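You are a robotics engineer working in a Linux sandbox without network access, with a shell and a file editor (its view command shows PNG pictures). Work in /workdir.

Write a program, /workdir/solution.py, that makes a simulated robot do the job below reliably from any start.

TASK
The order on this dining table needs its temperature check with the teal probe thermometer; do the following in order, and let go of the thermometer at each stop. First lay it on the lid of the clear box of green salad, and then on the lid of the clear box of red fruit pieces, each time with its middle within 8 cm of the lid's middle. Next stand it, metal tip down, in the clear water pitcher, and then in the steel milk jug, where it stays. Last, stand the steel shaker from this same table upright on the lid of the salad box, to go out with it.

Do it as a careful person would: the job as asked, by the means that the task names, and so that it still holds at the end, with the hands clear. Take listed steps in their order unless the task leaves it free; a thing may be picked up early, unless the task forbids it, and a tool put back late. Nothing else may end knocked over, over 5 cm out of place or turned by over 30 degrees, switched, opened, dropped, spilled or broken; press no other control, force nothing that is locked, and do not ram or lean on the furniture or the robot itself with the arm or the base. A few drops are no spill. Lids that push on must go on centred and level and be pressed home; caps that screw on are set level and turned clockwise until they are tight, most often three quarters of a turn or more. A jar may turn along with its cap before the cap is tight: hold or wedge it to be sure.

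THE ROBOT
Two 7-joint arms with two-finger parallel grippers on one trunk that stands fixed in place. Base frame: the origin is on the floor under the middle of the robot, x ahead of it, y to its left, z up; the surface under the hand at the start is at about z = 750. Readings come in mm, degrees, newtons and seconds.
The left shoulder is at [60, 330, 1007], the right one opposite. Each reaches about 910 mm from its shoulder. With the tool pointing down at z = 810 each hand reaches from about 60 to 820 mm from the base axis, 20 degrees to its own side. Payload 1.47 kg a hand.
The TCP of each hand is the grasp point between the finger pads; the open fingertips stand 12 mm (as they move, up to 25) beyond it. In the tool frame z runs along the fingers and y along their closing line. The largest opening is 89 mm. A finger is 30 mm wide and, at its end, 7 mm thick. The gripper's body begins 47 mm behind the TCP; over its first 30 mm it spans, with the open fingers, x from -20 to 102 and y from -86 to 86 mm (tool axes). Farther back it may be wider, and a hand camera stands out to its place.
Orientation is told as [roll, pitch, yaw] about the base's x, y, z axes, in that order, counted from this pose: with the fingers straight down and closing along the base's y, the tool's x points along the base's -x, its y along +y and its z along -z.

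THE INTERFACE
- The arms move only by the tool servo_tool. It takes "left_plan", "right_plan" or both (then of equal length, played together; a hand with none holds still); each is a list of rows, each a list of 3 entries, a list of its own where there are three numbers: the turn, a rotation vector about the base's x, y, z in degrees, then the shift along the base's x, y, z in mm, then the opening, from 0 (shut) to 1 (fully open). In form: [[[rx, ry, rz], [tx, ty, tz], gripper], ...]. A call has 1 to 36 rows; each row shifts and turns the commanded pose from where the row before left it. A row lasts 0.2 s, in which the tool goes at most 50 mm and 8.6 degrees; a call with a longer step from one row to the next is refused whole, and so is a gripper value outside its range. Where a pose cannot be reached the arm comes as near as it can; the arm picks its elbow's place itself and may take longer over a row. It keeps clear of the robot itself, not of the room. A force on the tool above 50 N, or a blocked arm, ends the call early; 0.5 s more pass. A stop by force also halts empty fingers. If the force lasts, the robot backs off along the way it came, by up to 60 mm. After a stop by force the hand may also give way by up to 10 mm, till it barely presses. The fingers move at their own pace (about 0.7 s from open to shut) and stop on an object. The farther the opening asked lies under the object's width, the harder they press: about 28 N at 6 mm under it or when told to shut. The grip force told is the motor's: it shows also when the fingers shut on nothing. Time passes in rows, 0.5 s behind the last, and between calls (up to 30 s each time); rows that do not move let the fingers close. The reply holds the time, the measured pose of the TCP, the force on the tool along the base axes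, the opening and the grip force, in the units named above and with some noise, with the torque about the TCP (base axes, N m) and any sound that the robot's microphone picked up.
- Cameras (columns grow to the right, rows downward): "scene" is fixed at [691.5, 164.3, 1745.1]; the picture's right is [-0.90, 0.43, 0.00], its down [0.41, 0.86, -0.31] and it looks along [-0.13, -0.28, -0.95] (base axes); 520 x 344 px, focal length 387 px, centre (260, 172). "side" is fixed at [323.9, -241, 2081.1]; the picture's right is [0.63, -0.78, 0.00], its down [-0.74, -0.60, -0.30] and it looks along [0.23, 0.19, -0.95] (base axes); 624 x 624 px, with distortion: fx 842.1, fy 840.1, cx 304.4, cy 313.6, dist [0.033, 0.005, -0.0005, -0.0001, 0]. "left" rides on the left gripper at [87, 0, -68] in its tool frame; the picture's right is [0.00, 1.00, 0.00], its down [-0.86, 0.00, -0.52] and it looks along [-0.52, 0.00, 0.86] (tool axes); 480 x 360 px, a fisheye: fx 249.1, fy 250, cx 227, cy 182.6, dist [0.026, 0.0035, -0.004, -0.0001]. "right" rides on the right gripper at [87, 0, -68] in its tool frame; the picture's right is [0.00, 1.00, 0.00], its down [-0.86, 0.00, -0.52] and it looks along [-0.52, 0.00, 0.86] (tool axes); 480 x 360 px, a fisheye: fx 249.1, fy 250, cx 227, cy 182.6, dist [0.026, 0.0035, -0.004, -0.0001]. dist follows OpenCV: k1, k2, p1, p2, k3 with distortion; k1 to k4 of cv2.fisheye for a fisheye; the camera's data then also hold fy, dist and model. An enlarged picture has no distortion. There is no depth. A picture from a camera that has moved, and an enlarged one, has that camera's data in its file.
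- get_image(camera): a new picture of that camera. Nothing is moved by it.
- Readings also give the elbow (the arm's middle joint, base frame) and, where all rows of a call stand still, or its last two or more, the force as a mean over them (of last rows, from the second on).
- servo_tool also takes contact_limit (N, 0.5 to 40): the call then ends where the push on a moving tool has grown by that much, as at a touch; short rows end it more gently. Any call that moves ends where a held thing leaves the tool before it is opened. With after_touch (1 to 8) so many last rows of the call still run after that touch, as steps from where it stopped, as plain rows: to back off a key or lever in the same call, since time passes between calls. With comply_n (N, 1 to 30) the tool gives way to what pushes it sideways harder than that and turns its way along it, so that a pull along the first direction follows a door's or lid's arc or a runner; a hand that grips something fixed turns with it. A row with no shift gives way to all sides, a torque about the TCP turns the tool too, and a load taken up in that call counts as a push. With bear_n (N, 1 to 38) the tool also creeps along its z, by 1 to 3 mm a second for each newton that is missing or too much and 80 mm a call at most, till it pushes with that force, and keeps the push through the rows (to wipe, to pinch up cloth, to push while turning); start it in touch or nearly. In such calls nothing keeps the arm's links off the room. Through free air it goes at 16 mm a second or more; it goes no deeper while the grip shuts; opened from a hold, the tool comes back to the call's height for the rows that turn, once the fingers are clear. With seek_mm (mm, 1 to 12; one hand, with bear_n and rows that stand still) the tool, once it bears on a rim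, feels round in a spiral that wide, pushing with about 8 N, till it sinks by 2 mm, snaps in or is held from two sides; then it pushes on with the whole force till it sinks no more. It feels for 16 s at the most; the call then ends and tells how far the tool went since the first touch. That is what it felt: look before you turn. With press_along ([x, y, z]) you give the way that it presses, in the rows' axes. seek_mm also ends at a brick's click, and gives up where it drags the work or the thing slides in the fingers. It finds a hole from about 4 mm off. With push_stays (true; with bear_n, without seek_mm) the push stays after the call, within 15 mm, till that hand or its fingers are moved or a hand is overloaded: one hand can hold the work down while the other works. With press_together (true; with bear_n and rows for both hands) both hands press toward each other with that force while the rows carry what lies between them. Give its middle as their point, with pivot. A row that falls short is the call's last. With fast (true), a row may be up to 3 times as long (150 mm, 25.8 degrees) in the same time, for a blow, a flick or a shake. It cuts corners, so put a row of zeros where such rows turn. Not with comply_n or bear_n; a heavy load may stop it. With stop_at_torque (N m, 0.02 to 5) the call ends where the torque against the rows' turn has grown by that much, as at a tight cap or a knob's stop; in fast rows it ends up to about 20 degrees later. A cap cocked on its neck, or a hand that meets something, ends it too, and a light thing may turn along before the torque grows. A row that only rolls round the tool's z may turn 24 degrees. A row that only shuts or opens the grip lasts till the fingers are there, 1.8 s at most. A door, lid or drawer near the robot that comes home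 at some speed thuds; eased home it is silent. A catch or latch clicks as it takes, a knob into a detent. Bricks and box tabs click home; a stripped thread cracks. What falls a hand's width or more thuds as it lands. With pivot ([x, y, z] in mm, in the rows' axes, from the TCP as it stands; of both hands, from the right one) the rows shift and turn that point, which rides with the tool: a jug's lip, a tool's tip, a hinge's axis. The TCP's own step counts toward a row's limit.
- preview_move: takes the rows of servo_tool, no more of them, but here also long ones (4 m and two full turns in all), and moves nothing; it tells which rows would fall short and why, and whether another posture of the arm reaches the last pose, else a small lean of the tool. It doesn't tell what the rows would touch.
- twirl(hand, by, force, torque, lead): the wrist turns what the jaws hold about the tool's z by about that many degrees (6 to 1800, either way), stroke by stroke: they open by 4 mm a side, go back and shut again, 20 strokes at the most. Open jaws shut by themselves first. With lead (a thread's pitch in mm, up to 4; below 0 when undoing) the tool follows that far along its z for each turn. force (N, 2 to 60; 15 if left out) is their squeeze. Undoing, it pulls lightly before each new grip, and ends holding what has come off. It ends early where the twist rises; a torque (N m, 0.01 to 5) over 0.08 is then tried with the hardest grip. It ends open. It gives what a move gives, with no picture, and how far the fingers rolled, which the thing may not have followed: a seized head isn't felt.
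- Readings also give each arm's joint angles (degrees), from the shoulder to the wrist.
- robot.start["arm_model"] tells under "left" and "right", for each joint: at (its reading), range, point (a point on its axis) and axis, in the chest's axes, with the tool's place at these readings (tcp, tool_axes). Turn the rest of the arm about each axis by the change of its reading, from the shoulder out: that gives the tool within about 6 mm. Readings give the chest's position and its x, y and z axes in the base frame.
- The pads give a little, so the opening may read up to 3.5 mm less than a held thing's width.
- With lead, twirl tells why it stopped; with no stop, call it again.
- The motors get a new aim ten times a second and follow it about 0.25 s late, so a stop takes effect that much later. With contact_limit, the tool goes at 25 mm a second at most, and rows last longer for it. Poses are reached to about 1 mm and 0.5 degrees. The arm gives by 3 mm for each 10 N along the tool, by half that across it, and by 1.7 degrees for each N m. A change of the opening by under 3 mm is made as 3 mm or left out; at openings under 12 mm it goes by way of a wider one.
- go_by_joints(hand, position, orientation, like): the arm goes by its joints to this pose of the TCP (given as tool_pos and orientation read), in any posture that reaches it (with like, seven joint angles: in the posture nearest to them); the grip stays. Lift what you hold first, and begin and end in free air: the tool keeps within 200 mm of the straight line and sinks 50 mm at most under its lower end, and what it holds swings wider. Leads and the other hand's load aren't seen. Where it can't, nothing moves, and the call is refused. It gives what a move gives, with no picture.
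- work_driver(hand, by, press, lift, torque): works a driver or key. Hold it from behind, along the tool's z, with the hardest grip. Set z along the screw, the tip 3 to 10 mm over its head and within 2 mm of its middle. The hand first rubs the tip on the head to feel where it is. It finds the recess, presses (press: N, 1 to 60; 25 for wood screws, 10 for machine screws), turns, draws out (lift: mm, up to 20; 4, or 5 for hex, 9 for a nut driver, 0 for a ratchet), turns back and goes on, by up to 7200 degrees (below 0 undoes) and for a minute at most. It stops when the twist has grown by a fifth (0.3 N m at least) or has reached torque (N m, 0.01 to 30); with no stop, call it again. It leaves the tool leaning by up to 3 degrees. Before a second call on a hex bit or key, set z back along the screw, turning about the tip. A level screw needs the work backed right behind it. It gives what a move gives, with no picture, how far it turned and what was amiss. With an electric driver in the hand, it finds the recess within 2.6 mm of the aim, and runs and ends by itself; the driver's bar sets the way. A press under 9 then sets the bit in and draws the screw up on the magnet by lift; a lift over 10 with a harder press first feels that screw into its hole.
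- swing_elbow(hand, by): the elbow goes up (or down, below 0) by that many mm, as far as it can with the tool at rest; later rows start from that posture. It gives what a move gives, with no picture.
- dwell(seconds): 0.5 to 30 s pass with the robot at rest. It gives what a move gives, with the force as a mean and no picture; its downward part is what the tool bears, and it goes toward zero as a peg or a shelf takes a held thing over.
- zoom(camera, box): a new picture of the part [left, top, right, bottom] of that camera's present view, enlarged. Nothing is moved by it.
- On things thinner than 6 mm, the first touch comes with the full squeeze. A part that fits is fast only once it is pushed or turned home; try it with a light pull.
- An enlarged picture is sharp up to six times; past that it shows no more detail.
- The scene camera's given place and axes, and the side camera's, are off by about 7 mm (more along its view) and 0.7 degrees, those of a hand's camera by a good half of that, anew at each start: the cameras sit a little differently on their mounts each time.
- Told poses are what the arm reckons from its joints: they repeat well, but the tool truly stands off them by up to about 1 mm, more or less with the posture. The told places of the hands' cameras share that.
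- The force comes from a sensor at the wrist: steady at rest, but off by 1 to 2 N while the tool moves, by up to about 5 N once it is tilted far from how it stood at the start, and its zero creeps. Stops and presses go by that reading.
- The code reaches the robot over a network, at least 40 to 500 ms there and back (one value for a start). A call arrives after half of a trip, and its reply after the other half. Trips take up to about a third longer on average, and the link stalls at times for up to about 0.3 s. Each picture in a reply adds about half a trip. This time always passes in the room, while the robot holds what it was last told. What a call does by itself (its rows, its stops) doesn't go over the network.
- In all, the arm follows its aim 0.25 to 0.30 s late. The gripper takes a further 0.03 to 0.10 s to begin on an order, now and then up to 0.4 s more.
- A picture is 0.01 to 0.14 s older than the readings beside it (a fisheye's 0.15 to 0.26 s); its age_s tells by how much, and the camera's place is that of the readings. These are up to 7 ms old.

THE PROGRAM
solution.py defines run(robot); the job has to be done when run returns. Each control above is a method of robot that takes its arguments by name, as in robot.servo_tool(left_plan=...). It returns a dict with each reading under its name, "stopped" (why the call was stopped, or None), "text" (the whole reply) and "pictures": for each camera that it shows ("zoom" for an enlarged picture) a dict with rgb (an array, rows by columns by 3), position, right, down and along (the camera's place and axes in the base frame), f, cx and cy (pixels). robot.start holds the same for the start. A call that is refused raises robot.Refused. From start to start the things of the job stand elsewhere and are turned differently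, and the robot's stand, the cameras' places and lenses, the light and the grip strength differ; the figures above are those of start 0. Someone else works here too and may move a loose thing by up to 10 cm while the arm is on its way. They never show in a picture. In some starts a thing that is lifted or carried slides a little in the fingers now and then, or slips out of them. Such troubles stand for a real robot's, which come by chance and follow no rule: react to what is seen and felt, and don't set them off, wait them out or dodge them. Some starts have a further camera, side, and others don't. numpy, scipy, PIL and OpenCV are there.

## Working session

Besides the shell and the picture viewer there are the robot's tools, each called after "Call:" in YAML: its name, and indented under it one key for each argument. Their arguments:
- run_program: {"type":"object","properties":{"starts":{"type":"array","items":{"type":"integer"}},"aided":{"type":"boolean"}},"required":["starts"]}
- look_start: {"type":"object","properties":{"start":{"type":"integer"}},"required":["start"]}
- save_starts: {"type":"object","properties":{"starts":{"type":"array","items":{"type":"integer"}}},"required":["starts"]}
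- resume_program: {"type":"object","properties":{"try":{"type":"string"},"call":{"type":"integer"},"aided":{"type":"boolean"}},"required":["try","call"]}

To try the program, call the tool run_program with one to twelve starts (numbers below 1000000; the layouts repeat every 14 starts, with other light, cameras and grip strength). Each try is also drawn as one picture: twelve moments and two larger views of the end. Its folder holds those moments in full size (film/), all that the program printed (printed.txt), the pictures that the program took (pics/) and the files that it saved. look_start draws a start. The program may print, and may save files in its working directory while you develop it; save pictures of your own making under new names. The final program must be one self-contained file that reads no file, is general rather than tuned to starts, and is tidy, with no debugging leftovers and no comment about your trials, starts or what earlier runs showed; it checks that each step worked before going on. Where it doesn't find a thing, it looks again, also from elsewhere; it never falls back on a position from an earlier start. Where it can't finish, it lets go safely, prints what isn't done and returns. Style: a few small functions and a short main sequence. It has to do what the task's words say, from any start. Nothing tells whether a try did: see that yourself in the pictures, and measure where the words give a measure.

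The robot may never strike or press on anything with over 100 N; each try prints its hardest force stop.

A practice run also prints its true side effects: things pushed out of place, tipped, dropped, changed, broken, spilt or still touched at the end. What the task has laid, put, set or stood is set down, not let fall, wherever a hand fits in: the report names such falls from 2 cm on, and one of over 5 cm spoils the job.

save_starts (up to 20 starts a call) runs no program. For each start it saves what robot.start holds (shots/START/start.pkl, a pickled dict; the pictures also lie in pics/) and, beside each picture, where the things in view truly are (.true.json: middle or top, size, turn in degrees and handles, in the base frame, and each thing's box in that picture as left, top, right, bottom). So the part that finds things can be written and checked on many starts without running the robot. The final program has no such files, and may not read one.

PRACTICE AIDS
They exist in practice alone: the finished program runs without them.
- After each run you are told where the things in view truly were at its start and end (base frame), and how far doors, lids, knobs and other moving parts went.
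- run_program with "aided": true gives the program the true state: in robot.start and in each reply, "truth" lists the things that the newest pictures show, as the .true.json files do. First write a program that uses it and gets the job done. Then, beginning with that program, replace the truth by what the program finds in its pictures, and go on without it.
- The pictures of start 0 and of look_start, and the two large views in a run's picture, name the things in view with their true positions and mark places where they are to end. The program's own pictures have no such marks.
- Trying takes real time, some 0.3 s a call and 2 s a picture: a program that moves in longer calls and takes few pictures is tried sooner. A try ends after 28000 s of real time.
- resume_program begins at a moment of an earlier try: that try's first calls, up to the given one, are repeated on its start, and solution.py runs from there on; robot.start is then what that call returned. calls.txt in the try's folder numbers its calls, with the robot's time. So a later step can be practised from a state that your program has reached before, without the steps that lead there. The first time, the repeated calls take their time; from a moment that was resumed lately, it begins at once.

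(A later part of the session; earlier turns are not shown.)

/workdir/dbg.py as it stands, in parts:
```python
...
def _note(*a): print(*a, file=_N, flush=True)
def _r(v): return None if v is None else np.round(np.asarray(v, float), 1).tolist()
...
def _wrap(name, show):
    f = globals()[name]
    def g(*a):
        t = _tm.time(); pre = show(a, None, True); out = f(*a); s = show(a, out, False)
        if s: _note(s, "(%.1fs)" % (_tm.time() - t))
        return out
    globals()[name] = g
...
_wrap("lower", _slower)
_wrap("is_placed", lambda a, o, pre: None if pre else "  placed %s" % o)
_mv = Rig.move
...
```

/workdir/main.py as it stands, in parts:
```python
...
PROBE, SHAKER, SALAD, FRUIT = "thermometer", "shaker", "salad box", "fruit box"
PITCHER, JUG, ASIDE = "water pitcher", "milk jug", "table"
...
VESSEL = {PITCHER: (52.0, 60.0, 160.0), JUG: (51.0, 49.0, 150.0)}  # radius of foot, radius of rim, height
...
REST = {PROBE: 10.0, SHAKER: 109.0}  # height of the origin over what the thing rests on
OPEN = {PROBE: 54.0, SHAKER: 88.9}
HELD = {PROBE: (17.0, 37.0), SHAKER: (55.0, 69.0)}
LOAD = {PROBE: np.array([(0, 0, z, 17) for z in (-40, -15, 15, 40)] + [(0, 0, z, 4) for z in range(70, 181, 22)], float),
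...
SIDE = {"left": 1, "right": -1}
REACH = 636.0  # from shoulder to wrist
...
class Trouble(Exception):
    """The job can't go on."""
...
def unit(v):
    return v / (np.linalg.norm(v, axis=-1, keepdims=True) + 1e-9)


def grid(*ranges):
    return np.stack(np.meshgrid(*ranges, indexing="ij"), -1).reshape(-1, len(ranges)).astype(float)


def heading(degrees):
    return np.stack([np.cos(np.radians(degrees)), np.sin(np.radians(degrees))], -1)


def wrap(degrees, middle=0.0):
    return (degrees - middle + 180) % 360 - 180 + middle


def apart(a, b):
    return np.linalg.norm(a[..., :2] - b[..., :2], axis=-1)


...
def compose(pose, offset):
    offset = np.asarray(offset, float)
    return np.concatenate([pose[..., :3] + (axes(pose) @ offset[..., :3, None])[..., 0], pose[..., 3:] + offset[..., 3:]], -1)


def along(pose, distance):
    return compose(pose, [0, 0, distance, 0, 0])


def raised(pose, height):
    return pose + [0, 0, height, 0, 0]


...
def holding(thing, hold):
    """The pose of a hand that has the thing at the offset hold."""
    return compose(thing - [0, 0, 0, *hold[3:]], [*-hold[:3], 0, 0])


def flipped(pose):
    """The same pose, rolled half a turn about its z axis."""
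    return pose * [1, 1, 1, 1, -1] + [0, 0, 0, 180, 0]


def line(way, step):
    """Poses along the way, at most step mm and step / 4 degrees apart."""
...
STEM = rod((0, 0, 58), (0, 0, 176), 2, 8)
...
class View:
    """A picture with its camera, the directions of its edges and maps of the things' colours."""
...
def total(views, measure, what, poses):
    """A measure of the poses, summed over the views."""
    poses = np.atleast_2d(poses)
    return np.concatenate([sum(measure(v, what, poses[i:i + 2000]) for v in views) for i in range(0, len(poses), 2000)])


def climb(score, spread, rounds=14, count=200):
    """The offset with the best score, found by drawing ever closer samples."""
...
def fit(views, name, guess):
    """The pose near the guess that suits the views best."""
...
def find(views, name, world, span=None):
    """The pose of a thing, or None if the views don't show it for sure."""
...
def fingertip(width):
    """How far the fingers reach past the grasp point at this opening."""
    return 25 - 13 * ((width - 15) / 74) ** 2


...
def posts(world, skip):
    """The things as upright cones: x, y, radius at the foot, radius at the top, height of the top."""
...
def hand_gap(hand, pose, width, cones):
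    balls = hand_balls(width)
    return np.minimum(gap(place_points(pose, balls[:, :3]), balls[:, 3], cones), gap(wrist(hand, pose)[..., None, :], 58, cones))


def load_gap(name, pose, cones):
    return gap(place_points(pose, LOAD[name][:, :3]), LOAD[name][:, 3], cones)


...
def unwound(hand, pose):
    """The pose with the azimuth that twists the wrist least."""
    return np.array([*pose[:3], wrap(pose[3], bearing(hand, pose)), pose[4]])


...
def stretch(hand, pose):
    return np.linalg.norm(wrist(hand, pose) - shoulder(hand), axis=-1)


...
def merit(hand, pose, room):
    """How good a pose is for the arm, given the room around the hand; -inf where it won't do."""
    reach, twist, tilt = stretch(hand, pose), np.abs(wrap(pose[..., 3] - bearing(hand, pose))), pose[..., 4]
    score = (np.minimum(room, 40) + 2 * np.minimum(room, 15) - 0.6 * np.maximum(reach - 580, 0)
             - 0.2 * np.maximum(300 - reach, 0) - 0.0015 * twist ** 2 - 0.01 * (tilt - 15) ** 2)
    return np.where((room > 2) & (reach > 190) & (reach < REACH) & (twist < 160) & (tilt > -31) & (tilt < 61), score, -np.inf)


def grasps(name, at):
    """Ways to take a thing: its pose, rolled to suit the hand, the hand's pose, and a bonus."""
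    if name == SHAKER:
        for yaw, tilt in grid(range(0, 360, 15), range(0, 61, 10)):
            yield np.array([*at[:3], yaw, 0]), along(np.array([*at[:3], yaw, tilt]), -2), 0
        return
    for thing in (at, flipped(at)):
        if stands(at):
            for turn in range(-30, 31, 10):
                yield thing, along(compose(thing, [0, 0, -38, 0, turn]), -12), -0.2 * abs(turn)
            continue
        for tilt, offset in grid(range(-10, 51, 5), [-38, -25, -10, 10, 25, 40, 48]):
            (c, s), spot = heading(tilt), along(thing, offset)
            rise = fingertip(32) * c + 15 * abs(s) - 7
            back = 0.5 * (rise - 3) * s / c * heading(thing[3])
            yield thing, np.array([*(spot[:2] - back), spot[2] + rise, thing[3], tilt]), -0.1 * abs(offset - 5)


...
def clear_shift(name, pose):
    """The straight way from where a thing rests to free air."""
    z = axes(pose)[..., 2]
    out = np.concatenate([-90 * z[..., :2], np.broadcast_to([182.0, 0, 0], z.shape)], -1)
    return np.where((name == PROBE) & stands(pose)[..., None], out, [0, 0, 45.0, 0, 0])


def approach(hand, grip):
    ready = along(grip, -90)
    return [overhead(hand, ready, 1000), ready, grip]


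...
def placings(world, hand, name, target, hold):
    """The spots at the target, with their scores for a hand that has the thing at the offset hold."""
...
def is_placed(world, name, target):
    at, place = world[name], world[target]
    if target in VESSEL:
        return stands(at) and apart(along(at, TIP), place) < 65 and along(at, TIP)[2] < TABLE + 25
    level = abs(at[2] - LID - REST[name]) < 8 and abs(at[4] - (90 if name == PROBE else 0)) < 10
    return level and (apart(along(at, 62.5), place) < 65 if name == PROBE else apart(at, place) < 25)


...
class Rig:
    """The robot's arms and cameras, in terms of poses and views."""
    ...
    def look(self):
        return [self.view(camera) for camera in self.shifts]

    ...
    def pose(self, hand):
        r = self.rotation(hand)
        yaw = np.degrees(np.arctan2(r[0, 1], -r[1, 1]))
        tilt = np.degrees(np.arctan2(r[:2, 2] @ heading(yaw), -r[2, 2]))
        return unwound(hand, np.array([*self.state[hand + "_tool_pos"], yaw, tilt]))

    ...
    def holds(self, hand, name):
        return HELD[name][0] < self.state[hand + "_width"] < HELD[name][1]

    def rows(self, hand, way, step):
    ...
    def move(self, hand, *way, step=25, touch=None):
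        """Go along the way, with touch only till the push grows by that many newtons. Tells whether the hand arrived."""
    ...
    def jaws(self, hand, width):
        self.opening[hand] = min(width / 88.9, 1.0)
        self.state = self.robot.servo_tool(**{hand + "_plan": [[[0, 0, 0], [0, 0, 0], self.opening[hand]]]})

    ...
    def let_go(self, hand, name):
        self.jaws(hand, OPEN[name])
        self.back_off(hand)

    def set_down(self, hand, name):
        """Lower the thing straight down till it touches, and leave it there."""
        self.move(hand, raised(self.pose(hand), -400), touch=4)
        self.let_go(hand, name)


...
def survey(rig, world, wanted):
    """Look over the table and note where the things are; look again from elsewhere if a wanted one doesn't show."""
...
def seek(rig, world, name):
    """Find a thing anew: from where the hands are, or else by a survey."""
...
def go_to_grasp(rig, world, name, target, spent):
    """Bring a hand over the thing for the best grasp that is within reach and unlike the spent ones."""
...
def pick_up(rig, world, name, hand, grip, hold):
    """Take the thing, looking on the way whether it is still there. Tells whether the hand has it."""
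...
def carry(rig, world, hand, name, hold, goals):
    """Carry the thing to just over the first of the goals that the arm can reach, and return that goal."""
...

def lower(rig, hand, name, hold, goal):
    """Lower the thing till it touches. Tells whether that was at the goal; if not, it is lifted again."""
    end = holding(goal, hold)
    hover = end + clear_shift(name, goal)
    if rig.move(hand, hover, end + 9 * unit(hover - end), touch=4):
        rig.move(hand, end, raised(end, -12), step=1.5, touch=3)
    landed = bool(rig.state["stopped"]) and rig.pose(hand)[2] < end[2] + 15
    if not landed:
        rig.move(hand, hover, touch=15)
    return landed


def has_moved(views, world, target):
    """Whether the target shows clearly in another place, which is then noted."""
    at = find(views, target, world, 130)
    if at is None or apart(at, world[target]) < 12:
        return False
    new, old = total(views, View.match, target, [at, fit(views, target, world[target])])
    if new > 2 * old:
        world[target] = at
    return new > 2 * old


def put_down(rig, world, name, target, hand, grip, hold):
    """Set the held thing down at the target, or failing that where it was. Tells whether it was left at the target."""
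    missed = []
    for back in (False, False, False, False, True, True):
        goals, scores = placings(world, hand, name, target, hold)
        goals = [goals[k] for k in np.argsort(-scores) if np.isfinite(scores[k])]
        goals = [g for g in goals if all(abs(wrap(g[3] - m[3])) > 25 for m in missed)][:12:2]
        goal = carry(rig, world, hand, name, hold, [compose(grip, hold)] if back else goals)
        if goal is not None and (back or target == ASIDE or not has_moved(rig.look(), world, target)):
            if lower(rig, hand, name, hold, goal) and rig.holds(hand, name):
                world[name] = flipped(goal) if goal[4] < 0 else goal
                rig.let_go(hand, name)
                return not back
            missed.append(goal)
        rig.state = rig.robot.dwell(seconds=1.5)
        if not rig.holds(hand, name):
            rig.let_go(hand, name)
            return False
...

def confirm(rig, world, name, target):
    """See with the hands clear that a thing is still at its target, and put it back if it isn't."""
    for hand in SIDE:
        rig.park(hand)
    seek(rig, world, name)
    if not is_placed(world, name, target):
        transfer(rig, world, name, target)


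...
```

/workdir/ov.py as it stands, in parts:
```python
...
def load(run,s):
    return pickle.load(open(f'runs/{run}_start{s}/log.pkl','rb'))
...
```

```bash
cd /workdir && python3 - <<'E'
s=open('main.py').read()
def swap(a,b,new):
    global s
    i=s.index(a); j=s.index(b,i) if b else len(s); s=s[:i]+new+s[j:]
swap('def lower(','def confirm(','''def lower(rig, hand, name, hold, goal):
    """Lower the thing till it touches. Tells whether that was at the goal; if not, it is lifted again."""
    end = holding(goal, hold)
    hover = end + clear_shift(name, goal)
    rig.move(hand, hover, end + 9 * unit(hover - end), touch=4)
    if rig.holds(hand, name) and rig.pose(hand)[2] < end[2] + SLIDE:
        rig.move(hand, end, raised(end, -12), step=1.5, touch=3)
        if rig.state["stopped"] and rig.holds(hand, name):
            return True
    rig.move(hand, hover, touch=15)
    return False


def has_moved(views, world, target):
    """Whether the target shows clearly in another place, which is then noted."""
    at = find(views, target, world, 130)
    if at is None or apart(at, world[target]) < 12:
        return False
    new, old = total(views, View.match, target, [at, fit(views, target, world[target])])
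    if new > 2 * old:
        world[target] = at
    return new > 2 * old


def seen_hold(views, pose, hold):
    """How the thermometer sits in a hand at this pose: as it was taken, unless it has clearly slid."""
    def score(holds):
        return total(views, View.match, PROBE, compose(pose, holds)) + total(views, View.edge_match, STEM, compose(pose, holds)) / 2

    holds = hold + grid(range(-32, 33, 4), [0], range(-16, 37, 4), [0], range(-28, 29, 4))
    same, slid = (start + climb(lambda d: score(start + d) - 0.006 * (d * d).sum(1), [2, 1, 2, 1, 2])
                  for start in (hold, holds[np.argmax(score(holds))]))
    return slid if score(slid) > 1.15 * score(same) else hold


def put_down(rig, world, name, target, hand, grip, hold):
    """Set the held thing down at the target, or failing that where it was. Tells whether it was left at the target."""
    origin, missed = compose(grip, hold), []
    for back in [False] * 6 + [True] * 2:
        goals, scores = placings(world, hand, name, target, hold)
        goals = [goals[k] for k in np.argsort(-scores) if np.isfinite(scores[k])]
        goals = [g for g in goals if all(abs(wrap(g[3] - m[3])) > 25 for m in missed)][:12:2]
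        goal = carry(rig, world, hand, name, hold, [origin] if back else goals)
        if goal is not None and not back and target != ASIDE:
            views, taken = rig.look(), hold
            hold = seen_hold(views, rig.pose(hand), hold) if target in VESSEL else hold
            if has_moved(views, world, target) or np.abs(hold - taken).max() > 3:
                continue
        if goal is not None:
            if lower(rig, hand, name, hold, goal):
                world[name] = flipped(goal) if goal[4] < 0 else goal
                rig.let_go(hand, name)
                return not back
            missed.append(goal)
        rig.state = rig.robot.dwell(seconds=1.5)
        if not rig.holds(hand, name):
            rig.let_go(hand, name)
            return False
    rig.set_down(hand, name)
    return False


def transfer(rig, world, name, target):
    """Put a thing at the target. If no grasp leads there, it is first left where it can be taken in a better way."""
    spent, surveys = [], 0
    for _ in range(14):
        for stop in [target] + [PITCHER] * (target == JUG) + [ASIDE]:
            plan = go_to_grasp(rig, world, name, stop, spent)
            if plan:
                break
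        if plan:
            put = pick_up(rig, world, name, *plan) and put_down(rig, world, name, stop, *plan)
            seek(rig, world, name)
            if put and is_placed(world, name, target):
                return
            spent.append(plan[:2])
        elif surveys < 2:
            survey(rig, world, {name})
            spent, surveys = [], surveys + 1
        else:
            raise Trouble(f"I can't get hold of the {name} where it is")
    raise Trouble(f"the {name} doesn't stay at the {target}")


''')
s=s.replace('''OPEN = {PROBE: 54.0''','''SLIDE = 42.0  # how much lower than planned a thing may hang in the fingers
OPEN = {PROBE: 54.0''')
open('main.py','w').write(s)
d=open('dbg.py').read()
if '_wrap("seen_hold"' not in d:
    d=d.replace('_wrap("is_placed"','_wrap("seen_hold", lambda a, o, pre: None if pre or o is a[2] else "    SLID %s" % _r(o - a[2]))\n_wrap("has_moved", lambda a, o, pre: None if pre or not o else "    MOVED %s" % a[2])\n_wrap("is_placed"')
open('dbg.py','w').write(d)
E
cat main.py dbg.py > solution.py; python3 -c "import solution"; rm -f notes.txt
```

```text
(no output)
```

Call:
run_program:
  starts: [21,22,31,32,33,34,35,36,37,38,39,40]
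  aided: true

```text
start 21: the program ran to its end; ended at 382 s after 209 calls; force stops 0; side effects: none; picture: runs/011_start21/film.png
truly, at the start (base frame, mm): probe thermometer middle [460.0, -42.0, 760.0], turned -85.0 degrees; salad box middle [661.0, 113.0, 780.0], turned 103.0 degrees; fruit box middle [350.0, 112.0, 780.0], turned -102.0 degrees; oregano shaker middle [390.0, 280.0, 815.0], turned 0.0 degrees; water pitcher middle [490.0, -279.0, 830.0], turned 0.0 degrees; milk jug middle [598.0, -83.0, 825.0], turned 11.0 degrees
truly, at the end (base frame, mm): probe thermometer middle [585.0, -49.0, 859.0], turned 151.0 degrees; salad box middle [661.0, 113.0, 780.0], turned 103.0 degrees; fruit box middle [350.0, 112.0, 780.0], turned -102.0 degrees; water pitcher top [490.0, -250.0, 754.0], turned -100.0 degrees; oregano shaker middle [661.0, 113.0, 875.0], turned -20.0 degrees; water pitcher middle [490.0, -279.0, 830.0], turned 0.0 degrees

start 22: the program ran to its end; ended at 311 s after 156 calls; force stops 0; side effects: none; picture: runs/011_start22/film.png
truly, at the start (base frame, mm): probe thermometer middle [492.0, -8.0, 760.0], turned 5.0 degrees; salad box middle [587.0, 184.0, 780.0], turned 138.0 degrees; fruit box middle [402.0, 164.0, 780.0], turned 118.0 degrees; water pitcher top [490.0, -200.0, 754.0], turned -100.0 degrees; oregano shaker middle [390.0, 330.0, 815.0], turned 0.0 degrees; water pitcher middle [490.0, -229.0, 830.0], turned 0.0 degrees; milk jug middle [731.0, -11.0, 825.0], turned 120.0 degrees
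truly, at the end (base frame, mm): probe thermometer middle [698.0, -23.0, 859.0], turned 148.0 degrees; salad box middle [587.0, 184.0, 780.0], turned 138.0 degrees; fruit box middle [402.0, 164.0, 780.0], turned 118.0 degrees; oregano shaker middle [586.0, 182.0, 875.0], turned -20.0 degrees; water pitcher middle [490.0, -229.0, 830.0], turned 0.0 degrees

start 31: the program ran to its end; ended at 269 s after 167 calls; force stops 0; side effects: none; picture: runs/011_start31/film.png
truly, at the start (base frame, mm): probe thermometer middle [315.0, -222.0, 760.0], turned 95.0 degrees; salad box middle [748.0, 107.0, 780.0], turned 48.0 degrees; fruit box middle [417.0, 84.0, 780.0], turned 115.0 degrees; water pitcher top [490.0, -250.0, 754.0], turned -100.0 degrees; oregano shaker middle [390.0, 280.0, 815.0], turned 0.0 degrees; water pitcher middle [490.0, -279.0, 830.0], turned 0.0 degrees; milk jug middle [657.0, -163.0, 825.0], turned -1.0 degrees
truly, at the end (base frame, mm): probe thermometer middle [651.0, -129.0, 859.0], turned 141.0 degrees; salad box middle [748.0, 107.0, 780.0], turned 48.0 degrees; fruit box middle [417.0, 84.0, 780.0], turned 115.0 degrees; water pitcher top [490.0, -250.0, 754.0], turned -100.0 degrees; oregano shaker middle [745.0, 105.0, 875.0], turned -110.0 degrees; water pitcher middle [490.0, -279.0, 830.0], turned 0.0 degrees

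start 32: the program ran to its end; ended at 263 s after 148 calls; force stops 0; side effects: none; picture: runs/011_start32/film.png
truly, at the start (base frame, mm): probe thermometer middle [378.0, -152.0, 760.0], turned -111.0 degrees; salad box middle [676.0, 75.0, 780.0], turned -155.0 degrees; fruit box middle [534.0, 20.0, 780.0], turned 88.0 degrees; oregano shaker middle [440.0, 230.0, 815.0], turned 0.0 degrees; water pitcher middle [540.0, -329.0, 830.0], turned 0.0 degrees
truly, at the end (base frame, mm): probe thermometer middle [715.0, -159.0, 859.0], turned 180.0 degrees; salad box middle [676.0, 75.0, 780.0], turned -155.0 degrees; fruit box middle [534.0, 20.0, 780.0], turned 88.0 degrees; water pitcher top [540.0, -300.0, 754.0], turned -100.0 degrees; oregano shaker middle [679.0, 75.0, 875.0], turned -5.0 degrees; water pitcher middle [540.0, -329.0, 830.0], turned 0.0 degrees

start 33: the program ran to its end; ended at 291 s after 194 calls; force stops 0; side effects: none; picture: runs/011_start33/film.png
truly, at the start (base frame, mm): probe thermometer middle [464.0, -211.0, 760.0], turned 0.0 degrees; salad box middle [512.0, -32.0, 780.0], turned -122.0 degrees; fruit box middle [358.0, 105.0, 780.0], turned 178.0 degrees; water pitcher top [540.0, -300.0, 754.0], turned -100.0 degrees; oregano shaker middle [440.0, 230.0, 815.0], turned 0.0 degrees; water pitcher middle [540.0, -329.0, 830.0], turned 0.0 degrees
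truly, at the end (base frame, mm): probe thermometer middle [818.0, -120.0, 859.0], turned -170.0 degrees; salad box middle [512.0, -32.0, 780.0], turned -122.0 degrees; fruit box middle [358.0, 105.0, 780.0], turned 178.0 degrees; water pitcher top [540.0, -300.0, 754.0], turned -100.0 degrees; oregano shaker middle [514.0, -33.0, 875.0], turned -32.0 degrees; water pitcher middle [540.0, -329.0, 830.0], turned 0.0 degrees

start 34: the program ran to its end; ended at 236 s after 147 calls; force stops 0; side effects: none; picture: runs/011_start34/film.png
truly, at the start (base frame, mm): probe thermometer middle [410.0, -175.0, 760.0], turned 92.0 degrees; salad box middle [687.0, 56.0, 780.0], turned 117.0 degrees; fruit box middle [375.0, 42.0, 780.0], turned -139.0 degrees; oregano shaker middle [440.0, 230.0, 815.0], turned 0.0 degrees; water pitcher middle [540.0, -329.0, 830.0], turned 0.0 degrees
truly, at the end (base frame, mm): probe thermometer middle [725.0, -186.0, 859.0], turned 171.0 degrees; salad box middle [687.0, 56.0, 780.0], turned 117.0 degrees; fruit box middle [375.0, 42.0, 780.0], turned -139.0 degrees; water pitcher top [540.0, -300.0, 754.0], turned -100.0 degrees; oregano shaker middle [689.0, 50.0, 875.0], turned -30.0 degrees; water pitcher middle [540.0, -329.0, 830.0], turned 0.0 degrees

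start 35: the program ran to its end; ended at 304 s after 154 calls; force stops 0; side effects: none; picture: runs/011_start35/film.png
truly, at the start (base frame, mm): probe thermometer middle [460.0, -42.0, 760.0], turned -85.0 degrees; salad box middle [661.0, 113.0, 780.0], turned 103.0 degrees; fruit box middle [350.0, 112.0, 780.0], turned -102.0 degrees; oregano shaker middle [390.0, 280.0, 815.0], turned 0.0 degrees; water pitcher middle [490.0, -279.0, 830.0], turned 0.0 degrees; milk jug middle [598.0, -83.0, 825.0], turned 11.0 degrees
truly, at the end (base frame, mm): probe thermometer middle [584.0, -51.0, 859.0], turned 150.0 degrees; salad box middle [661.0, 113.0, 780.0], turned 103.0 degrees; fruit box middle [350.0, 112.0, 780.0], turned -102.0 degrees; water pitcher top [490.0, -250.0, 754.0], turned -100.0 degrees; oregano shaker middle [659.0, 108.0, 875.0], turned -20.0 degrees; water pitcher middle [490.0, -279.0, 830.0], turned 0.0 degrees

start 36: the program ran to its end; ended at 270 s after 154 calls; force stops 0; side effects: none; picture: runs/011_start36/film.png
truly, at the start (base frame, mm): probe thermometer middle [492.0, -8.0, 760.0], turned 5.0 degrees; salad box middle [587.0, 184.0, 780.0], turned 138.0 degrees; fruit box middle [402.0, 164.0, 780.0], turned 118.0 degrees; oregano shaker middle [390.0, 330.0, 815.0], turned 0.0 degrees; water pitcher middle [490.0, -229.0, 830.0], turned 0.0 degrees
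truly, at the end (base frame, mm): probe thermometer middle [699.0, -22.0, 859.0], turned 150.0 degrees; salad box middle [587.0, 184.0, 780.0], turned 138.0 degrees; fruit box middle [402.0, 164.0, 780.0], turned 118.0 degrees; oregano shaker middle [589.0, 182.0, 875.0], turned -20.0 degrees; water pitcher middle [490.0, -229.0, 830.0], turned 0.0 degrees

start 37: the program ran to its end; ended at 249 s after 155 calls; force stops 0; side effects: none; picture: runs/011_start37/film.png
truly, at the start (base frame, mm): probe thermometer middle [410.0, -54.0, 760.0], turned 15.0 degrees; salad box middle [631.0, 166.0, 780.0], turned 131.0 degrees; fruit box middle [365.0, 172.0, 780.0], turned 62.0 degrees; water pitcher top [540.0, -200.0, 754.0], turned -100.0 degrees; oregano shaker middle [440.0, 330.0, 815.0], turned 0.0 degrees; water pitcher middle [540.0, -229.0, 830.0], turned 0.0 degrees; milk jug middle [693.0, -65.0, 825.0], turned -11.0 degrees
truly, at the end (base frame, mm): probe thermometer middle [691.0, -32.0, 859.0], turned 151.0 degrees; salad box middle [631.0, 166.0, 780.0], turned 131.0 degrees; fruit box middle [365.0, 172.0, 780.0], turned 62.0 degrees; oregano shaker middle [634.0, 164.0, 875.0], turned -21.0 degrees; water pitcher middle [540.0, -229.0, 830.0], turned 0.0 degrees

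start 38: the program ran to its end; ended at 290 s after 152 calls; force stops 0; side effects: none; picture: runs/011_start38/film.png
truly, at the start (base frame, mm): probe thermometer middle [404.0, -125.0, 760.0], turned 103.0 degrees; salad box middle [563.0, 66.0, 780.0], turned -89.0 degrees; fruit box middle [374.0, 91.0, 780.0], turned 66.0 degrees; water pitcher top [540.0, -300.0, 754.0], turned -100.0 degrees; oregano shaker middle [440.0, 230.0, 815.0], turned 0.0 degrees; water pitcher middle [540.0, -329.0, 830.0], turned 0.0 degrees
truly, at the end (base frame, mm): probe thermometer middle [735.0, -148.0, 859.0], turned -180.0 degrees; salad box middle [563.0, 66.0, 780.0], turned -89.0 degrees; fruit box middle [374.0, 91.0, 780.0], turned 66.0 degrees; water pitcher top [540.0, -300.0, 754.0], turned -100.0 degrees; oregano shaker middle [566.0, 67.0, 875.0], turned -20.0 degrees; water pitcher middle [540.0, -329.0, 830.0], turned 0.0 degrees

start 39: the program ran to its end; ended at 311 s after 161 calls; force stops 0; side effects: none; picture: runs/011_start39/film.png
truly, at the start (base frame, mm): probe thermometer middle [481.0, -76.0, 760.0], turned -180.0 degrees; salad box middle [726.0, 67.0, 780.0], turned -10.0 degrees; fruit box middle [393.0, 81.0, 780.0], turned 125.0 degrees; oregano shaker middle [440.0, 230.0, 815.0], turned 0.0 degrees; water pitcher middle [540.0, -329.0, 830.0], turned 0.0 degrees
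truly, at the end (base frame, mm): probe thermometer middle [823.0, -91.0, 859.0], turned -175.0 degrees; salad box middle [726.0, 67.0, 780.0], turned -10.0 degrees; fruit box middle [393.0, 81.0, 780.0], turned 125.0 degrees; water pitcher top [540.0, -300.0, 754.0], turned -100.0 degrees; oregano shaker middle [723.0, 70.0, 875.0], turned 55.0 degrees; water pitcher middle [540.0, -329.0, 830.0], turned 0.0 degrees

start 40: the program ran to its end; ended at 237 s after 153 calls; force stops 0; side effects: none; picture: runs/011_start40/film.png
truly, at the start (base frame, mm): probe thermometer middle [460.0, -138.0, 760.0], turned -76.0 degrees; salad box middle [639.0, 139.0, 780.0], turned 73.0 degrees; fruit box middle [413.0, 53.0, 780.0], turned -173.0 degrees; oregano shaker middle [490.0, 280.0, 815.0], turned 0.0 degrees; water pitcher middle [590.0, -279.0, 830.0], turned 0.0 degrees; milk jug middle [742.0, -95.0, 825.0], turned 102.0 degrees
truly, at the end (base frame, mm): probe thermometer middle [707.0, -97.0, 859.0], turned 152.0 degrees; salad box middle [639.0, 139.0, 780.0], turned 73.0 degrees; fruit box middle [413.0, 53.0, 780.0], turned -173.0 degrees; water pitcher top [590.0, -250.0, 754.0], turned -100.0 degrees; oregano shaker middle [641.0, 139.0, 875.0], turned -20.0 degrees; water pitcher middle [590.0, -279.0, 830.0], turned 0.0 degrees
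```

```bash
cd /workdir; cat > odd.sh <<'E'
#!/bin/bash
for d in runs/$1_start*; do echo == $d; grep -E "BAD|SLID|MOVED|short|False|None t|refused|no reach|carry None|find (therm|shaker).*None|-> table" $d/notes.txt | cut -c1-175; grep "true slide" $d/notes.txt | tr -d '[],' | awk '{for(i=3;i<=7;i++) if($i>6||$i<-6){print; break}}'; cat $d/printed.txt | cut -c1-200; done
E
chmod +x odd.sh; ./odd.sh 011
```

```text
== runs/011_start21
    still False [10] (0.1s)
  pick False width 54.0 (57.3s)
    move right short by [0.4, 0.0, -0.6, 0.2, -0.1] stopped in row 3 (right hand): the held thing left the tool; the commanded pose is now the measured one 4.0 t 183.8
  pick False width 54.0 (69.9s)
    move right short by [0.3, -0.2, 0.1, 0.0, 0.1] stopped in row 3 (right hand): the held thing left the tool; the commanded pose is now the measured one 2.0 t 216.5
  pick False width 54.0 (55.0s)
== runs/011_start22
    find milk jug [41, 42, 43] [710.2, -25.8, 900.0, 150.0, 0.0] ev [0.78, 0.95, 0.81] err [4.3, -0.2, 0.0, 119.9, 0.0] BAD (0.1s)
== runs/011_start31
    move right short by [0.0, 0.4, 0.0, 0.2, 0.1] stopped in row 3 (right hand): the held thing left the tool; the commanded pose is now the measured one 0.0 t 126.4
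  pick False width 53.8 (55.0s)
== runs/011_start32
    find thermometer [57, 58, 59] [686.0, -158.2, 913.2, 10.1, 28.5] ev [0.09, 0.25, 1.13] err [-0.3, 0.8, -1.4, 10.1, 1.2] BAD (1.2s)
== runs/011_start33
    move right short by [90.5, -248.1, 192.2, -125.7, -57.7] stopped in row 6 (right hand): the held thing left the tool; the commanded pose is now the measured one 0.0 t 131.
  carry None width 0.0 (5.6s)
    move right short by [0.6, 0.3, -0.9, 0.1, 0.0] stopped in row 4 (right hand): the held thing left the tool; the commanded pose is now the measured one 0.0 t 161.1
  pick False width 53.6 (57.8s)
== runs/011_start34
== runs/011_start35
    find thermometer [57, 58, 59] [558.1, -39.0, 914.7, 319.9, 27.5] ev [0.43, 0.47, 0.46] err [-0.9, -1.9, 0.1, -11.1, 0.2] BAD (1.2s)
== runs/011_start36
    find fruit box [21, 22, 23] [401.7, 175.6, 810.0, 23.6, 0.0] ev [0.02, 0.42, 0.25] err [-0.3, 11.6, 0.0, -4.4, 0.0] BAD (0.2s)
    find milk jug [41, 42, 43] [705.9, -24.7, 900.0, 262.0, 0.0] ev [1.13, 1.13, 0.84] err [-0.1, 0.8, 0.0, -128.1, 0.0] BAD (0.2s)
== runs/011_start37
== runs/011_start38
== runs/011_start39
    move left short by [-0.4, 0.2, -1.2, -0.1, 0.1] stopped in row 5 (left hand): the force on the tool changed by as much as was asked; the commanded pose now li 32.0 t 106.4
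    move right short by [6.4, -6.1, -44.6, -0.3, -0.3] stopped in row 16 (right hand): the force on the tool changed by as much as was asked; the commanded pose now  32.0 t 16
  lower False off [-31.1, 25.7, 181.6, -0.2, -0.3] (50.5s)
    SLID [-4.5, 0.7, 13.6, 1.1, -11.2] (0.5s)
    find water pitcher [37, 38, 39] [539.2, -298.1, 910.0, 114.0, 0.0] ev [0.44, 0.84, 0.71] err [-0.8, 1.9, 0.0, -156.0, 0.0] BAD (0.3s)
    true slide -0.6 0.2 6.3 0.1 5.7
    true slide -3.8 -0.2 4.0 0.2 -6.8
== runs/011_start40
```

```bash
cd /workdir && sed -n 22,58p runs/011_start33/notes.txt | cut -c1-200; echo; sed -n 16,46p runs/011_start39/notes.txt | cut -c1-200; echo; sed -n 7,14p runs/011_start21/notes.txt | cut -c1-200; sed -n 28,48p runs/011_start21/notes.txt | cut -c1-200
```

```text
    find fruit box [21, 22, 23] None (0.2s)
    true slide [-0.3, 0.2, 1.8, 0.2, 2.6]
  lower True off [0.8, -0.7, 3.9, -0.0, -0.2] (14.2s)
    find thermometer [24, 25, 26] [366.6, 79.5, 820.0, 99.9, 90.0] ev [1.59, 0.9, 0.43] err [0.4, 1.0, 0.0, -0.4, 0.0] (1.9s)
  placed True (0.0s)
thermometer -> water pitcher: ('right', [375.0, 32.0, 840.1, 99.9, 50.0], [15.6, -0.0, 49.9, 0.0, 40.0]) t=116 (25.7s)
    find thermometer [27, 28, 29] [366.6, 79.8, 820.0, 100.0, 90.0] ev [1.17, 1.48, 1.3] err [0.4, 1.3, 0.0, -0.3, 0.0] (1.2s)
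    still True [30] (0.0s)
  pick True width 32.0 (37.4s)
    move right short by [90.5, -248.1, 192.2, -125.7, -57.7] stopped in row 6 (right hand): the held thing left the tool; the commanded pose is now the measured one 0.0 t 131.6
  carry None width 0.0 (5.6s)
    find thermometer [31, 32, 33] [367.7, 73.4, 820.0, 87.8, 90.0] ev [1.24, 1.53, 1.25] err [1.5, 0.9, 0.0, 0.3, 0.0] (1.3s)
thermometer -> water pitcher: ('right', [365.8, 26.6, 840.8, 87.8, 45.0], [18.5, -0.0, 47.9, 0.0, 45.0]) t=147 (17.1s)
    find thermometer [34, 35, 36] [367.3, 73.4, 820.0, 87.9, 90.0] ev [1.31, 1.55, 1.21] err [1.1, 0.8, 0.0, 0.4, 0.0] (1.2s)
    still True [37] (0.0s)
    move right short by [0.6, 0.3, -0.9, 0.1, 0.0] stopped in row 4 (right hand): the held thing left the tool; the commanded pose is now the measured one 0.0 t 161.1
  pick False width 53.6 (57.8s)
    find thermometer [38, 39, 40] [367.6, 73.3, 820.0, 89.3, 90.0] ev [1.18, 1.61, 1.26] err [1.6, 0.8, 0.0, 0.1, 0.0] (1.3s)
thermometer -> water pitcher: ('right', [367.1, 28.8, 841.5, 89.3, 35.0], [24.1, 0.0, 43.1, 0.0, 55.0]) t=175 (20.0s)
    find thermometer [41, 42, 43] [367.3, 72.7, 820.0, 89.3, 90.0] ev [1.13, 1.6, 1.26] err [1.3, 0.2, 0.0, 0.1, 0.0] (1.2s)
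    still True [44] (0.0s)
  pick True width 32.0 (38.7s)
  carry [508.1, -271.1, 917.3, 320.0, 25.6] width 32.0 (19.8s)
    find water pitcher [45, 46, 47] None (0.3s)
    true slide [-0.2, 0.1, -0.1, 0.8, -0.8]
  lower True off [0.9, 0.6, 0.9, -0.0, -0.1] (28.6s)
    find thermometer [48, 49, 50] [506.7, -271.2, 912.2, 322.4, 29.1] ev [0.43, 1.55, 1.62] err [-0.5, -0.5, 1.2, 0.3, -1.0] (1.2s)
  placed True (0.0s)
thermometer -> milk jug: ('right', [487.5, -256.4, 955.9, -37.6, 29.1], [0.0, -0.0, 50.0, 0.0, 0.0]) t=219 (14.6s)
    find thermometer [51, 52, 53] [507.0, -271.4, 911.8, 320.6, 29.4] ev [0.42, 1.47, 1.64] err [-0.2, -0.6, 0.7, -1.5, -0.7] (0.9s)
    still True [54] (0.0s)
  pick True width 32.0 (41.0s)
  carry [789.7, -124.6, 920.3, 10.0, 23.3] width 32.0 (15.7s)
    find milk jug [55, 56, 57] [826.0, -120.1, 900.0, 166.0, 0.0] ev [0.86, 0.77, 0.74] err [-1.2, -0.6, 0.0, -1.1, 0.0] (0.1s)
    true slide [0.0, 0.6, 0.3, 1.2, -0.3]
  lower True off [0.4, -0.5, -0.1, 0.2, 0.1] (38.6s)
    find thermometer [58, 59, 60] [790.7, -126.1, 912.9, 8.6, 28.7] ev [0.19, 1.32, 0.22] err [0.6, -1.4, -1.9, -0.9, 1.8] (1.2s)

  placed True (0.0s)
thermometer -> fruit box: ('left', [712.0, 74.3, 840.4, -19.7, 15.0], [-12.7, 0.0, 17.7, 0.0, 75.0]) t=78 (6.7s)
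    find thermometer [17, 18, 19] [705.3, 77.1, 820.0, 340.2, 90.0] ev [1.41, 0.67, 0.04] err [0.2, 1.0, 0.0, 0.0, 0.0] (1.4s)
    still True [20] (0.0s)
  pick True width 32.0 (44.1s)
  carry [371.9, 80.8, 820.0, 10.0, 90.0] width 32.0 (17.7s)
    find fruit box [21, 22, 23] [393.2, 88.6, 810.0, 33.3, 0.0] ev [0.14, 0.72, 0.16] err [0.2, 7.6, 0.0, -1.7, 0.0] (0.2s)
    true slide [-0.6, 0.2, 6.3, 0.1, 5.7]
    move left short by [-0.4, 0.2, -1.2, -0.1, 0.1] stopped in row 5 (left hand): the force on the tool changed by as much as was asked; the commanded pose now li 32.0 t 106.4
  lower True off [0.5, -0.2, 10.2, 0.2, 0.0] (12.9s)
    find thermometer [24, 25, 26] [372.0, 81.4, 820.0, 10.0, 90.0] ev [1.44, 1.09, 0.43] err [-0.3, 0.7, 0.0, 0.5, 0.0] (1.4s)
  placed True (0.0s)
thermometer -> water pitcher: ('right', [324.6, 73.1, 840.1, 10.0, 50.0], [15.6, 0.0, 49.9, 0.0, 40.0]) t=132 (39.0s)
    find thermometer [27, 28, 29] [372.5, 80.8, 820.0, 9.9, 90.0] ev [1.04, 1.54, 0.95] err [0.2, 0.1, 0.0, 0.5, 0.0] (1.2s)
    still True [30] (0.0s)
  pick True width 32.0 (51.3s)
  carry [505.1, -271.0, 917.3, 320.0, 25.6] width 32.0 (19.7s)
    find water pitcher [31, 32, 33] None (0.4s)
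    true slide [-3.8, -0.2, 4.0, 0.2, -6.8]
    move right short by [6.4, -6.1, -44.6, -0.3, -0.3] stopped in row 16 (right hand): the force on the tool changed by as much as was asked; the commanded pose now  32.0 t 165.8
  lower False off [-31.1, 25.7, 181.6, -0.2, -0.3] (50.5s)
  carry [523.7, -258.0, 917.3, 290.0, 25.6] width 32.0 (10.7s)
    SLID [-4.5, 0.7, 13.6, 1.1, -11.2] (0.5s)
    find water pitcher [34, 35, 36] None (0.3s)
  carry [523.7, -258.0, 917.3, 290.0, 25.6] width 32.0 (10.7s)
    find water pitcher [37, 38, 39] [539.2, -298.1, 910.0, 114.0, 0.0] ev [0.44, 0.84, 0.71] err [-0.8, 1.9, 0.0, -156.0, 0.0] BAD (0.3s)
    true slide [1.0, -0.3, -4.8, -1.0, 1.2]
  lower True off [0.4, 0.5, -2.6, 0.1, 0.2] (40.8s)
    find thermometer [40, 41, 42] [524.2, -259.4, 913.6, 289.4, 28.2] ev [0.27, 1.79, 0.92] err [0.3, 0.2, 2.4, 0.5, -1.6] (1.1s)
  placed True (0.0s)
thermometer -> milk jug: ('right', [515.7, -235.5, 956.6, -70.6, 38.2], [-6.6, -0.0, 49.4, 0.0, -10.0]) t=210 (16.7s)

thermometer -> salad box: ('left', [461.4, -50.8, 781.5, -86.5, 35.0], [32.3, -0.0, 48.9, 0.0, -125.0]) t=39 (16.6s)
    find thermometer [7, 8, 9] [467.4, -104.5, 760.0, 94.1, 90.0] ev [1.61, 0.59, 0.99] err [1.9, -0.3, 0.0, -1.0, 0.0] (1.4s)
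    still False [10] (0.1s)
  pick False width 54.0 (57.3s)
    find thermometer [11, 12, 13] [419.6, -156.0, 760.0, 95.2, 90.0] ev [1.42, 1.0, 1.05] err [2.1, -0.8, 0.0, 0.2, 0.0] (1.4s)
thermometer -> salad box: ('left', [414.8, -103.9, 781.4, -84.8, 25.0], [38.4, 0.0, 41.5, 0.0, -115.0]) t=71 (25.8s)
    find thermometer [14, 15, 16] [418.9, -156.3, 760.0, 95.3, 90.0] ev [1.64, 1.03, 1.07] err [1.4, -1.0, 0.0, 0.2, 0.0] (1.6s)
    still True [17] (0.0s)
    true slide [-0.2, -0.5, 0.2, 0.9, -0.0]
  lower True off [0.3, 0.0, -0.0, 0.0, -0.1] (17.9s)
    find thermometer [31, 32, 33] [363.2, 96.2, 820.0, 109.6, 90.0] ev [1.7, 0.85, 0.29] err [1.9, -0.4, 0.0, -1.3, 0.0] (1.3s)
  placed True (0.0s)
thermometer -> water pitcher: ('right', [379.3, 50.7, 840.1, 109.6, 50.0], [15.6, 0.0, 49.9, 0.0, 40.0]) t=166 (34.9s)
    find thermometer [34, 35, 36] [362.4, 96.4, 820.0, 109.7, 90.0] ev [0.48, 1.48, 1.1] err [1.1, -0.2, 0.0, -1.1, 0.0] (1.3s)
    still True [37] (0.0s)
    move right short by [0.4, 0.0, -0.6, 0.2, -0.1] stopped in row 3 (right hand): the held thing left the tool; the commanded pose is now the measured one 4.0 t 183.8
  pick False width 54.0 (69.9s)
    find thermometer [38, 39, 40] [363.6, 96.8, 820.0, 109.2, 90.0] ev [0.49, 1.49, 1.24] err [1.0, 0.9, 0.0, -0.0, 0.0] (1.4s)
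thermometer -> water pitcher: ('right', [378.7, 53.7, 841.3, 109.2, 40.0], [21.3, 0.0, 45.6, 0.0, 50.0]) t=200 (22.8s)
    find thermometer [41, 42, 43] [363.6, 96.5, 820.0, 109.2, 90.0] ev [0.48, 1.6, 1.22] err [0.9, 0.5, 0.0, -0.1, 0.0] (1.3s)
    still True [44] (0.0s)
    move right short by [0.3, -0.2, 0.1, 0.0, 0.1] stopped in row 3 (right hand): the held thing left the tool; the commanded pose is now the measured one 2.0 t 216.5
  pick False width 54.0 (55.0s)
    find thermometer [45, 46, 47] [364.3, 96.1, 820.0, 108.6, 90.0] ev [0.43, 1.66, 1.14] err [0.9, 0.2, 0.0, -0.4, 0.0] (1.4s)
thermometer -> water pitcher: ('right', [375.5, 62.7, 840.1, 108.6, 50.0], [7.2, 0.0, 39.9, 0.0, 40.0]) t=232 (24.3s)
    find thermometer [48, 49, 50] [364.2, 96.1, 820.0, 108.7, 90.0] ev [0.42, 1.44, 1.13] err [0.9, 0.2, 0.0, -0.3, 0.0] (1.2s)
    still True [51] (0.0s)
  pick True width 32.0 (51.3s)
  carry [454.6, -223.5, 917.3, 320.0, 25.6] width 32.0 (27.8s)
```

```bash
cd /workdir && cat > nohold.py <<'E'
import pickle,sys,time,numpy as np
import main
from main import *
L=pickle.load(open('lay.pkl','rb'))
def any_grasp(w,offs):
    at=w[PROBE]; cones=posts(w,[PROBE]); best=-np.inf
    for hand in SIDE:
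        for thing in (at,flipped(at)):
            for tilt,offset in grid(range(-10,51,10),offs):
                (c, s), spot = heading(tilt), along(thing, offset)
                rise = fingertip(32) * c + 15 * abs(s) - 7
                back = 0.5 * (rise - 3) * s / c * heading(thing[3])
                grip=unwound(hand,np.array([*(spot[:2] - back), spot[2] + rise, thing[3], tilt]))
                if not np.isfinite(merit(hand,grip,hand_gap(hand,grip,OPEN[PROBE],cones))): continue
                way = line(approach(hand, grip) + [grip + clear_shift(PROBE, thing)], 30)
                if np.isfinite(merit(hand, grip, hand_gap(hand, way, OPEN[PROBE], cones).min())) and stretch(hand, way).max() < REACH: return True
    return False
rng=np.random.default_rng(0)
for mode in ('shift','topple'):
    n=a=b=0
    for s in range(14):
        for k in range(25):
            w=dict(L[s])
            while True:
                if mode=='shift': at=w[PROBE]+[*(rng.uniform(50,100)*heading(rng.uniform(0,360))),0,0,0]
                else: at=np.array([*(w[PITCHER][:2]+rng.uniform(80,240)*heading(rng.normal(125,35))),760,rng.uniform(0,360),90])
                if load_gap(PROBE,at,posts(w,[PROBE]))>0 and at[0]>290: break
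            w[PROBE]=at; n+=1
            if not any_grasp(w,[-38,-25,-10,10,25,40,48]):
                a+=1
                if not any_grasp(w,[80,105,130,160]): b+=1; print('  ',mode,s,at.round(),round(load_gap(PROBE,at,posts(w,[PROBE]))))
    print(mode,n,'no handle grasp',a,'none',b,flush=True)
E
timeout 570 python3 nohold.py
```

```text
shift 350 no handle grasp 7 none 0
   topple 0 [ 693. -181.  760.  204.   90.] 5
topple 350 no handle grasp 3 none 1
```

```bash
cd /workdir && python3 - <<'E'
s=open('main.py').read()
s=s.replace('''        for tilt, offset in grid(range(-10, 51, 5), [-38, -25, -10, 10, 25, 40, 48]):''','''        for tilt, offset in grid(range(-10, 51, 5), [-38, -25, -10, 10, 25, 40, 48, 80, 105, 130, 160]):''')
s=s.replace('''thing[3], tilt]), -0.1 * abs(offset - 5)
''','''thing[3], tilt]), -0.1 * abs(offset - 5) - 200 * by_stem
''')
s=s.replace('''            (c, s), spot = heading(tilt), along(thing, offset)
''','''            (c, s), spot, by_stem = heading(tilt), along(thing, offset), offset > 55
''')
s=s.replace("HELD = {PROBE: (17.0, 37.0)","HELD = {PROBE: (1.5, 37.0)")
s=s.replace('''        return HELD[name][0] < self.state[hand + "_width"] < HELD[name][1]
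''','''        return HELD[name][0] < self.state[hand + "_width"] < HELD[name][1] and "left the tool" not in str(self.state["stopped"])
''')
open('main.py','w').write(s)
E
cat > drop.py <<'E'


# ---- practice only: provoked drops
_DR = dict(n=0, rng=None, name=None, shaker=0)
_mv2 = Rig.move
_carry = carry
def carry(rig, world, hand, name, hold, goals):
    _DR["name"] = name
    try: return _carry(rig, world, hand, name, hold, goals)
    finally: _DR["name"] = None
def _move2(self, hand, *way, **k):
    name = _DR["name"]
    if _DR["rng"] is None: _DR["rng"] = np.random.default_rng(int(self.robot.start["pictures"]["scene"]["rgb"].sum()) % 100000 + 1)
    rng = _DR["rng"]
    if name and (name == PROBE and _DR["n"] < 3 and rng.random() < 0.55 or name == SHAKER and _DR["shaker"] < 1):
        _DR["n"] += 1; _DR["shaker"] += name == SHAKER
        rows = self.rows(hand, way, 25); rows = rows[:min(36, rng.integers(2, len(rows) + 1))]
        self.state = self.robot.servo_tool(**{hand + "_plan": rows})
        _note("    DROP", name, _r(self.pose(hand)))
        self.jaws(hand, 88.9); self.robot.dwell(seconds=1); self.jaws(hand, 0)
        return False
    return _mv2(self, hand, *way, **k)
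Rig.move = _move2
E
sed -i 's/BAD|SLID/DROP|BAD|SLID/' odd.sh
cat main.py dbg.py drop.py > solution.py; python3 -c "import solution"; rm -f notes.txt
```

```text
(no output)
```

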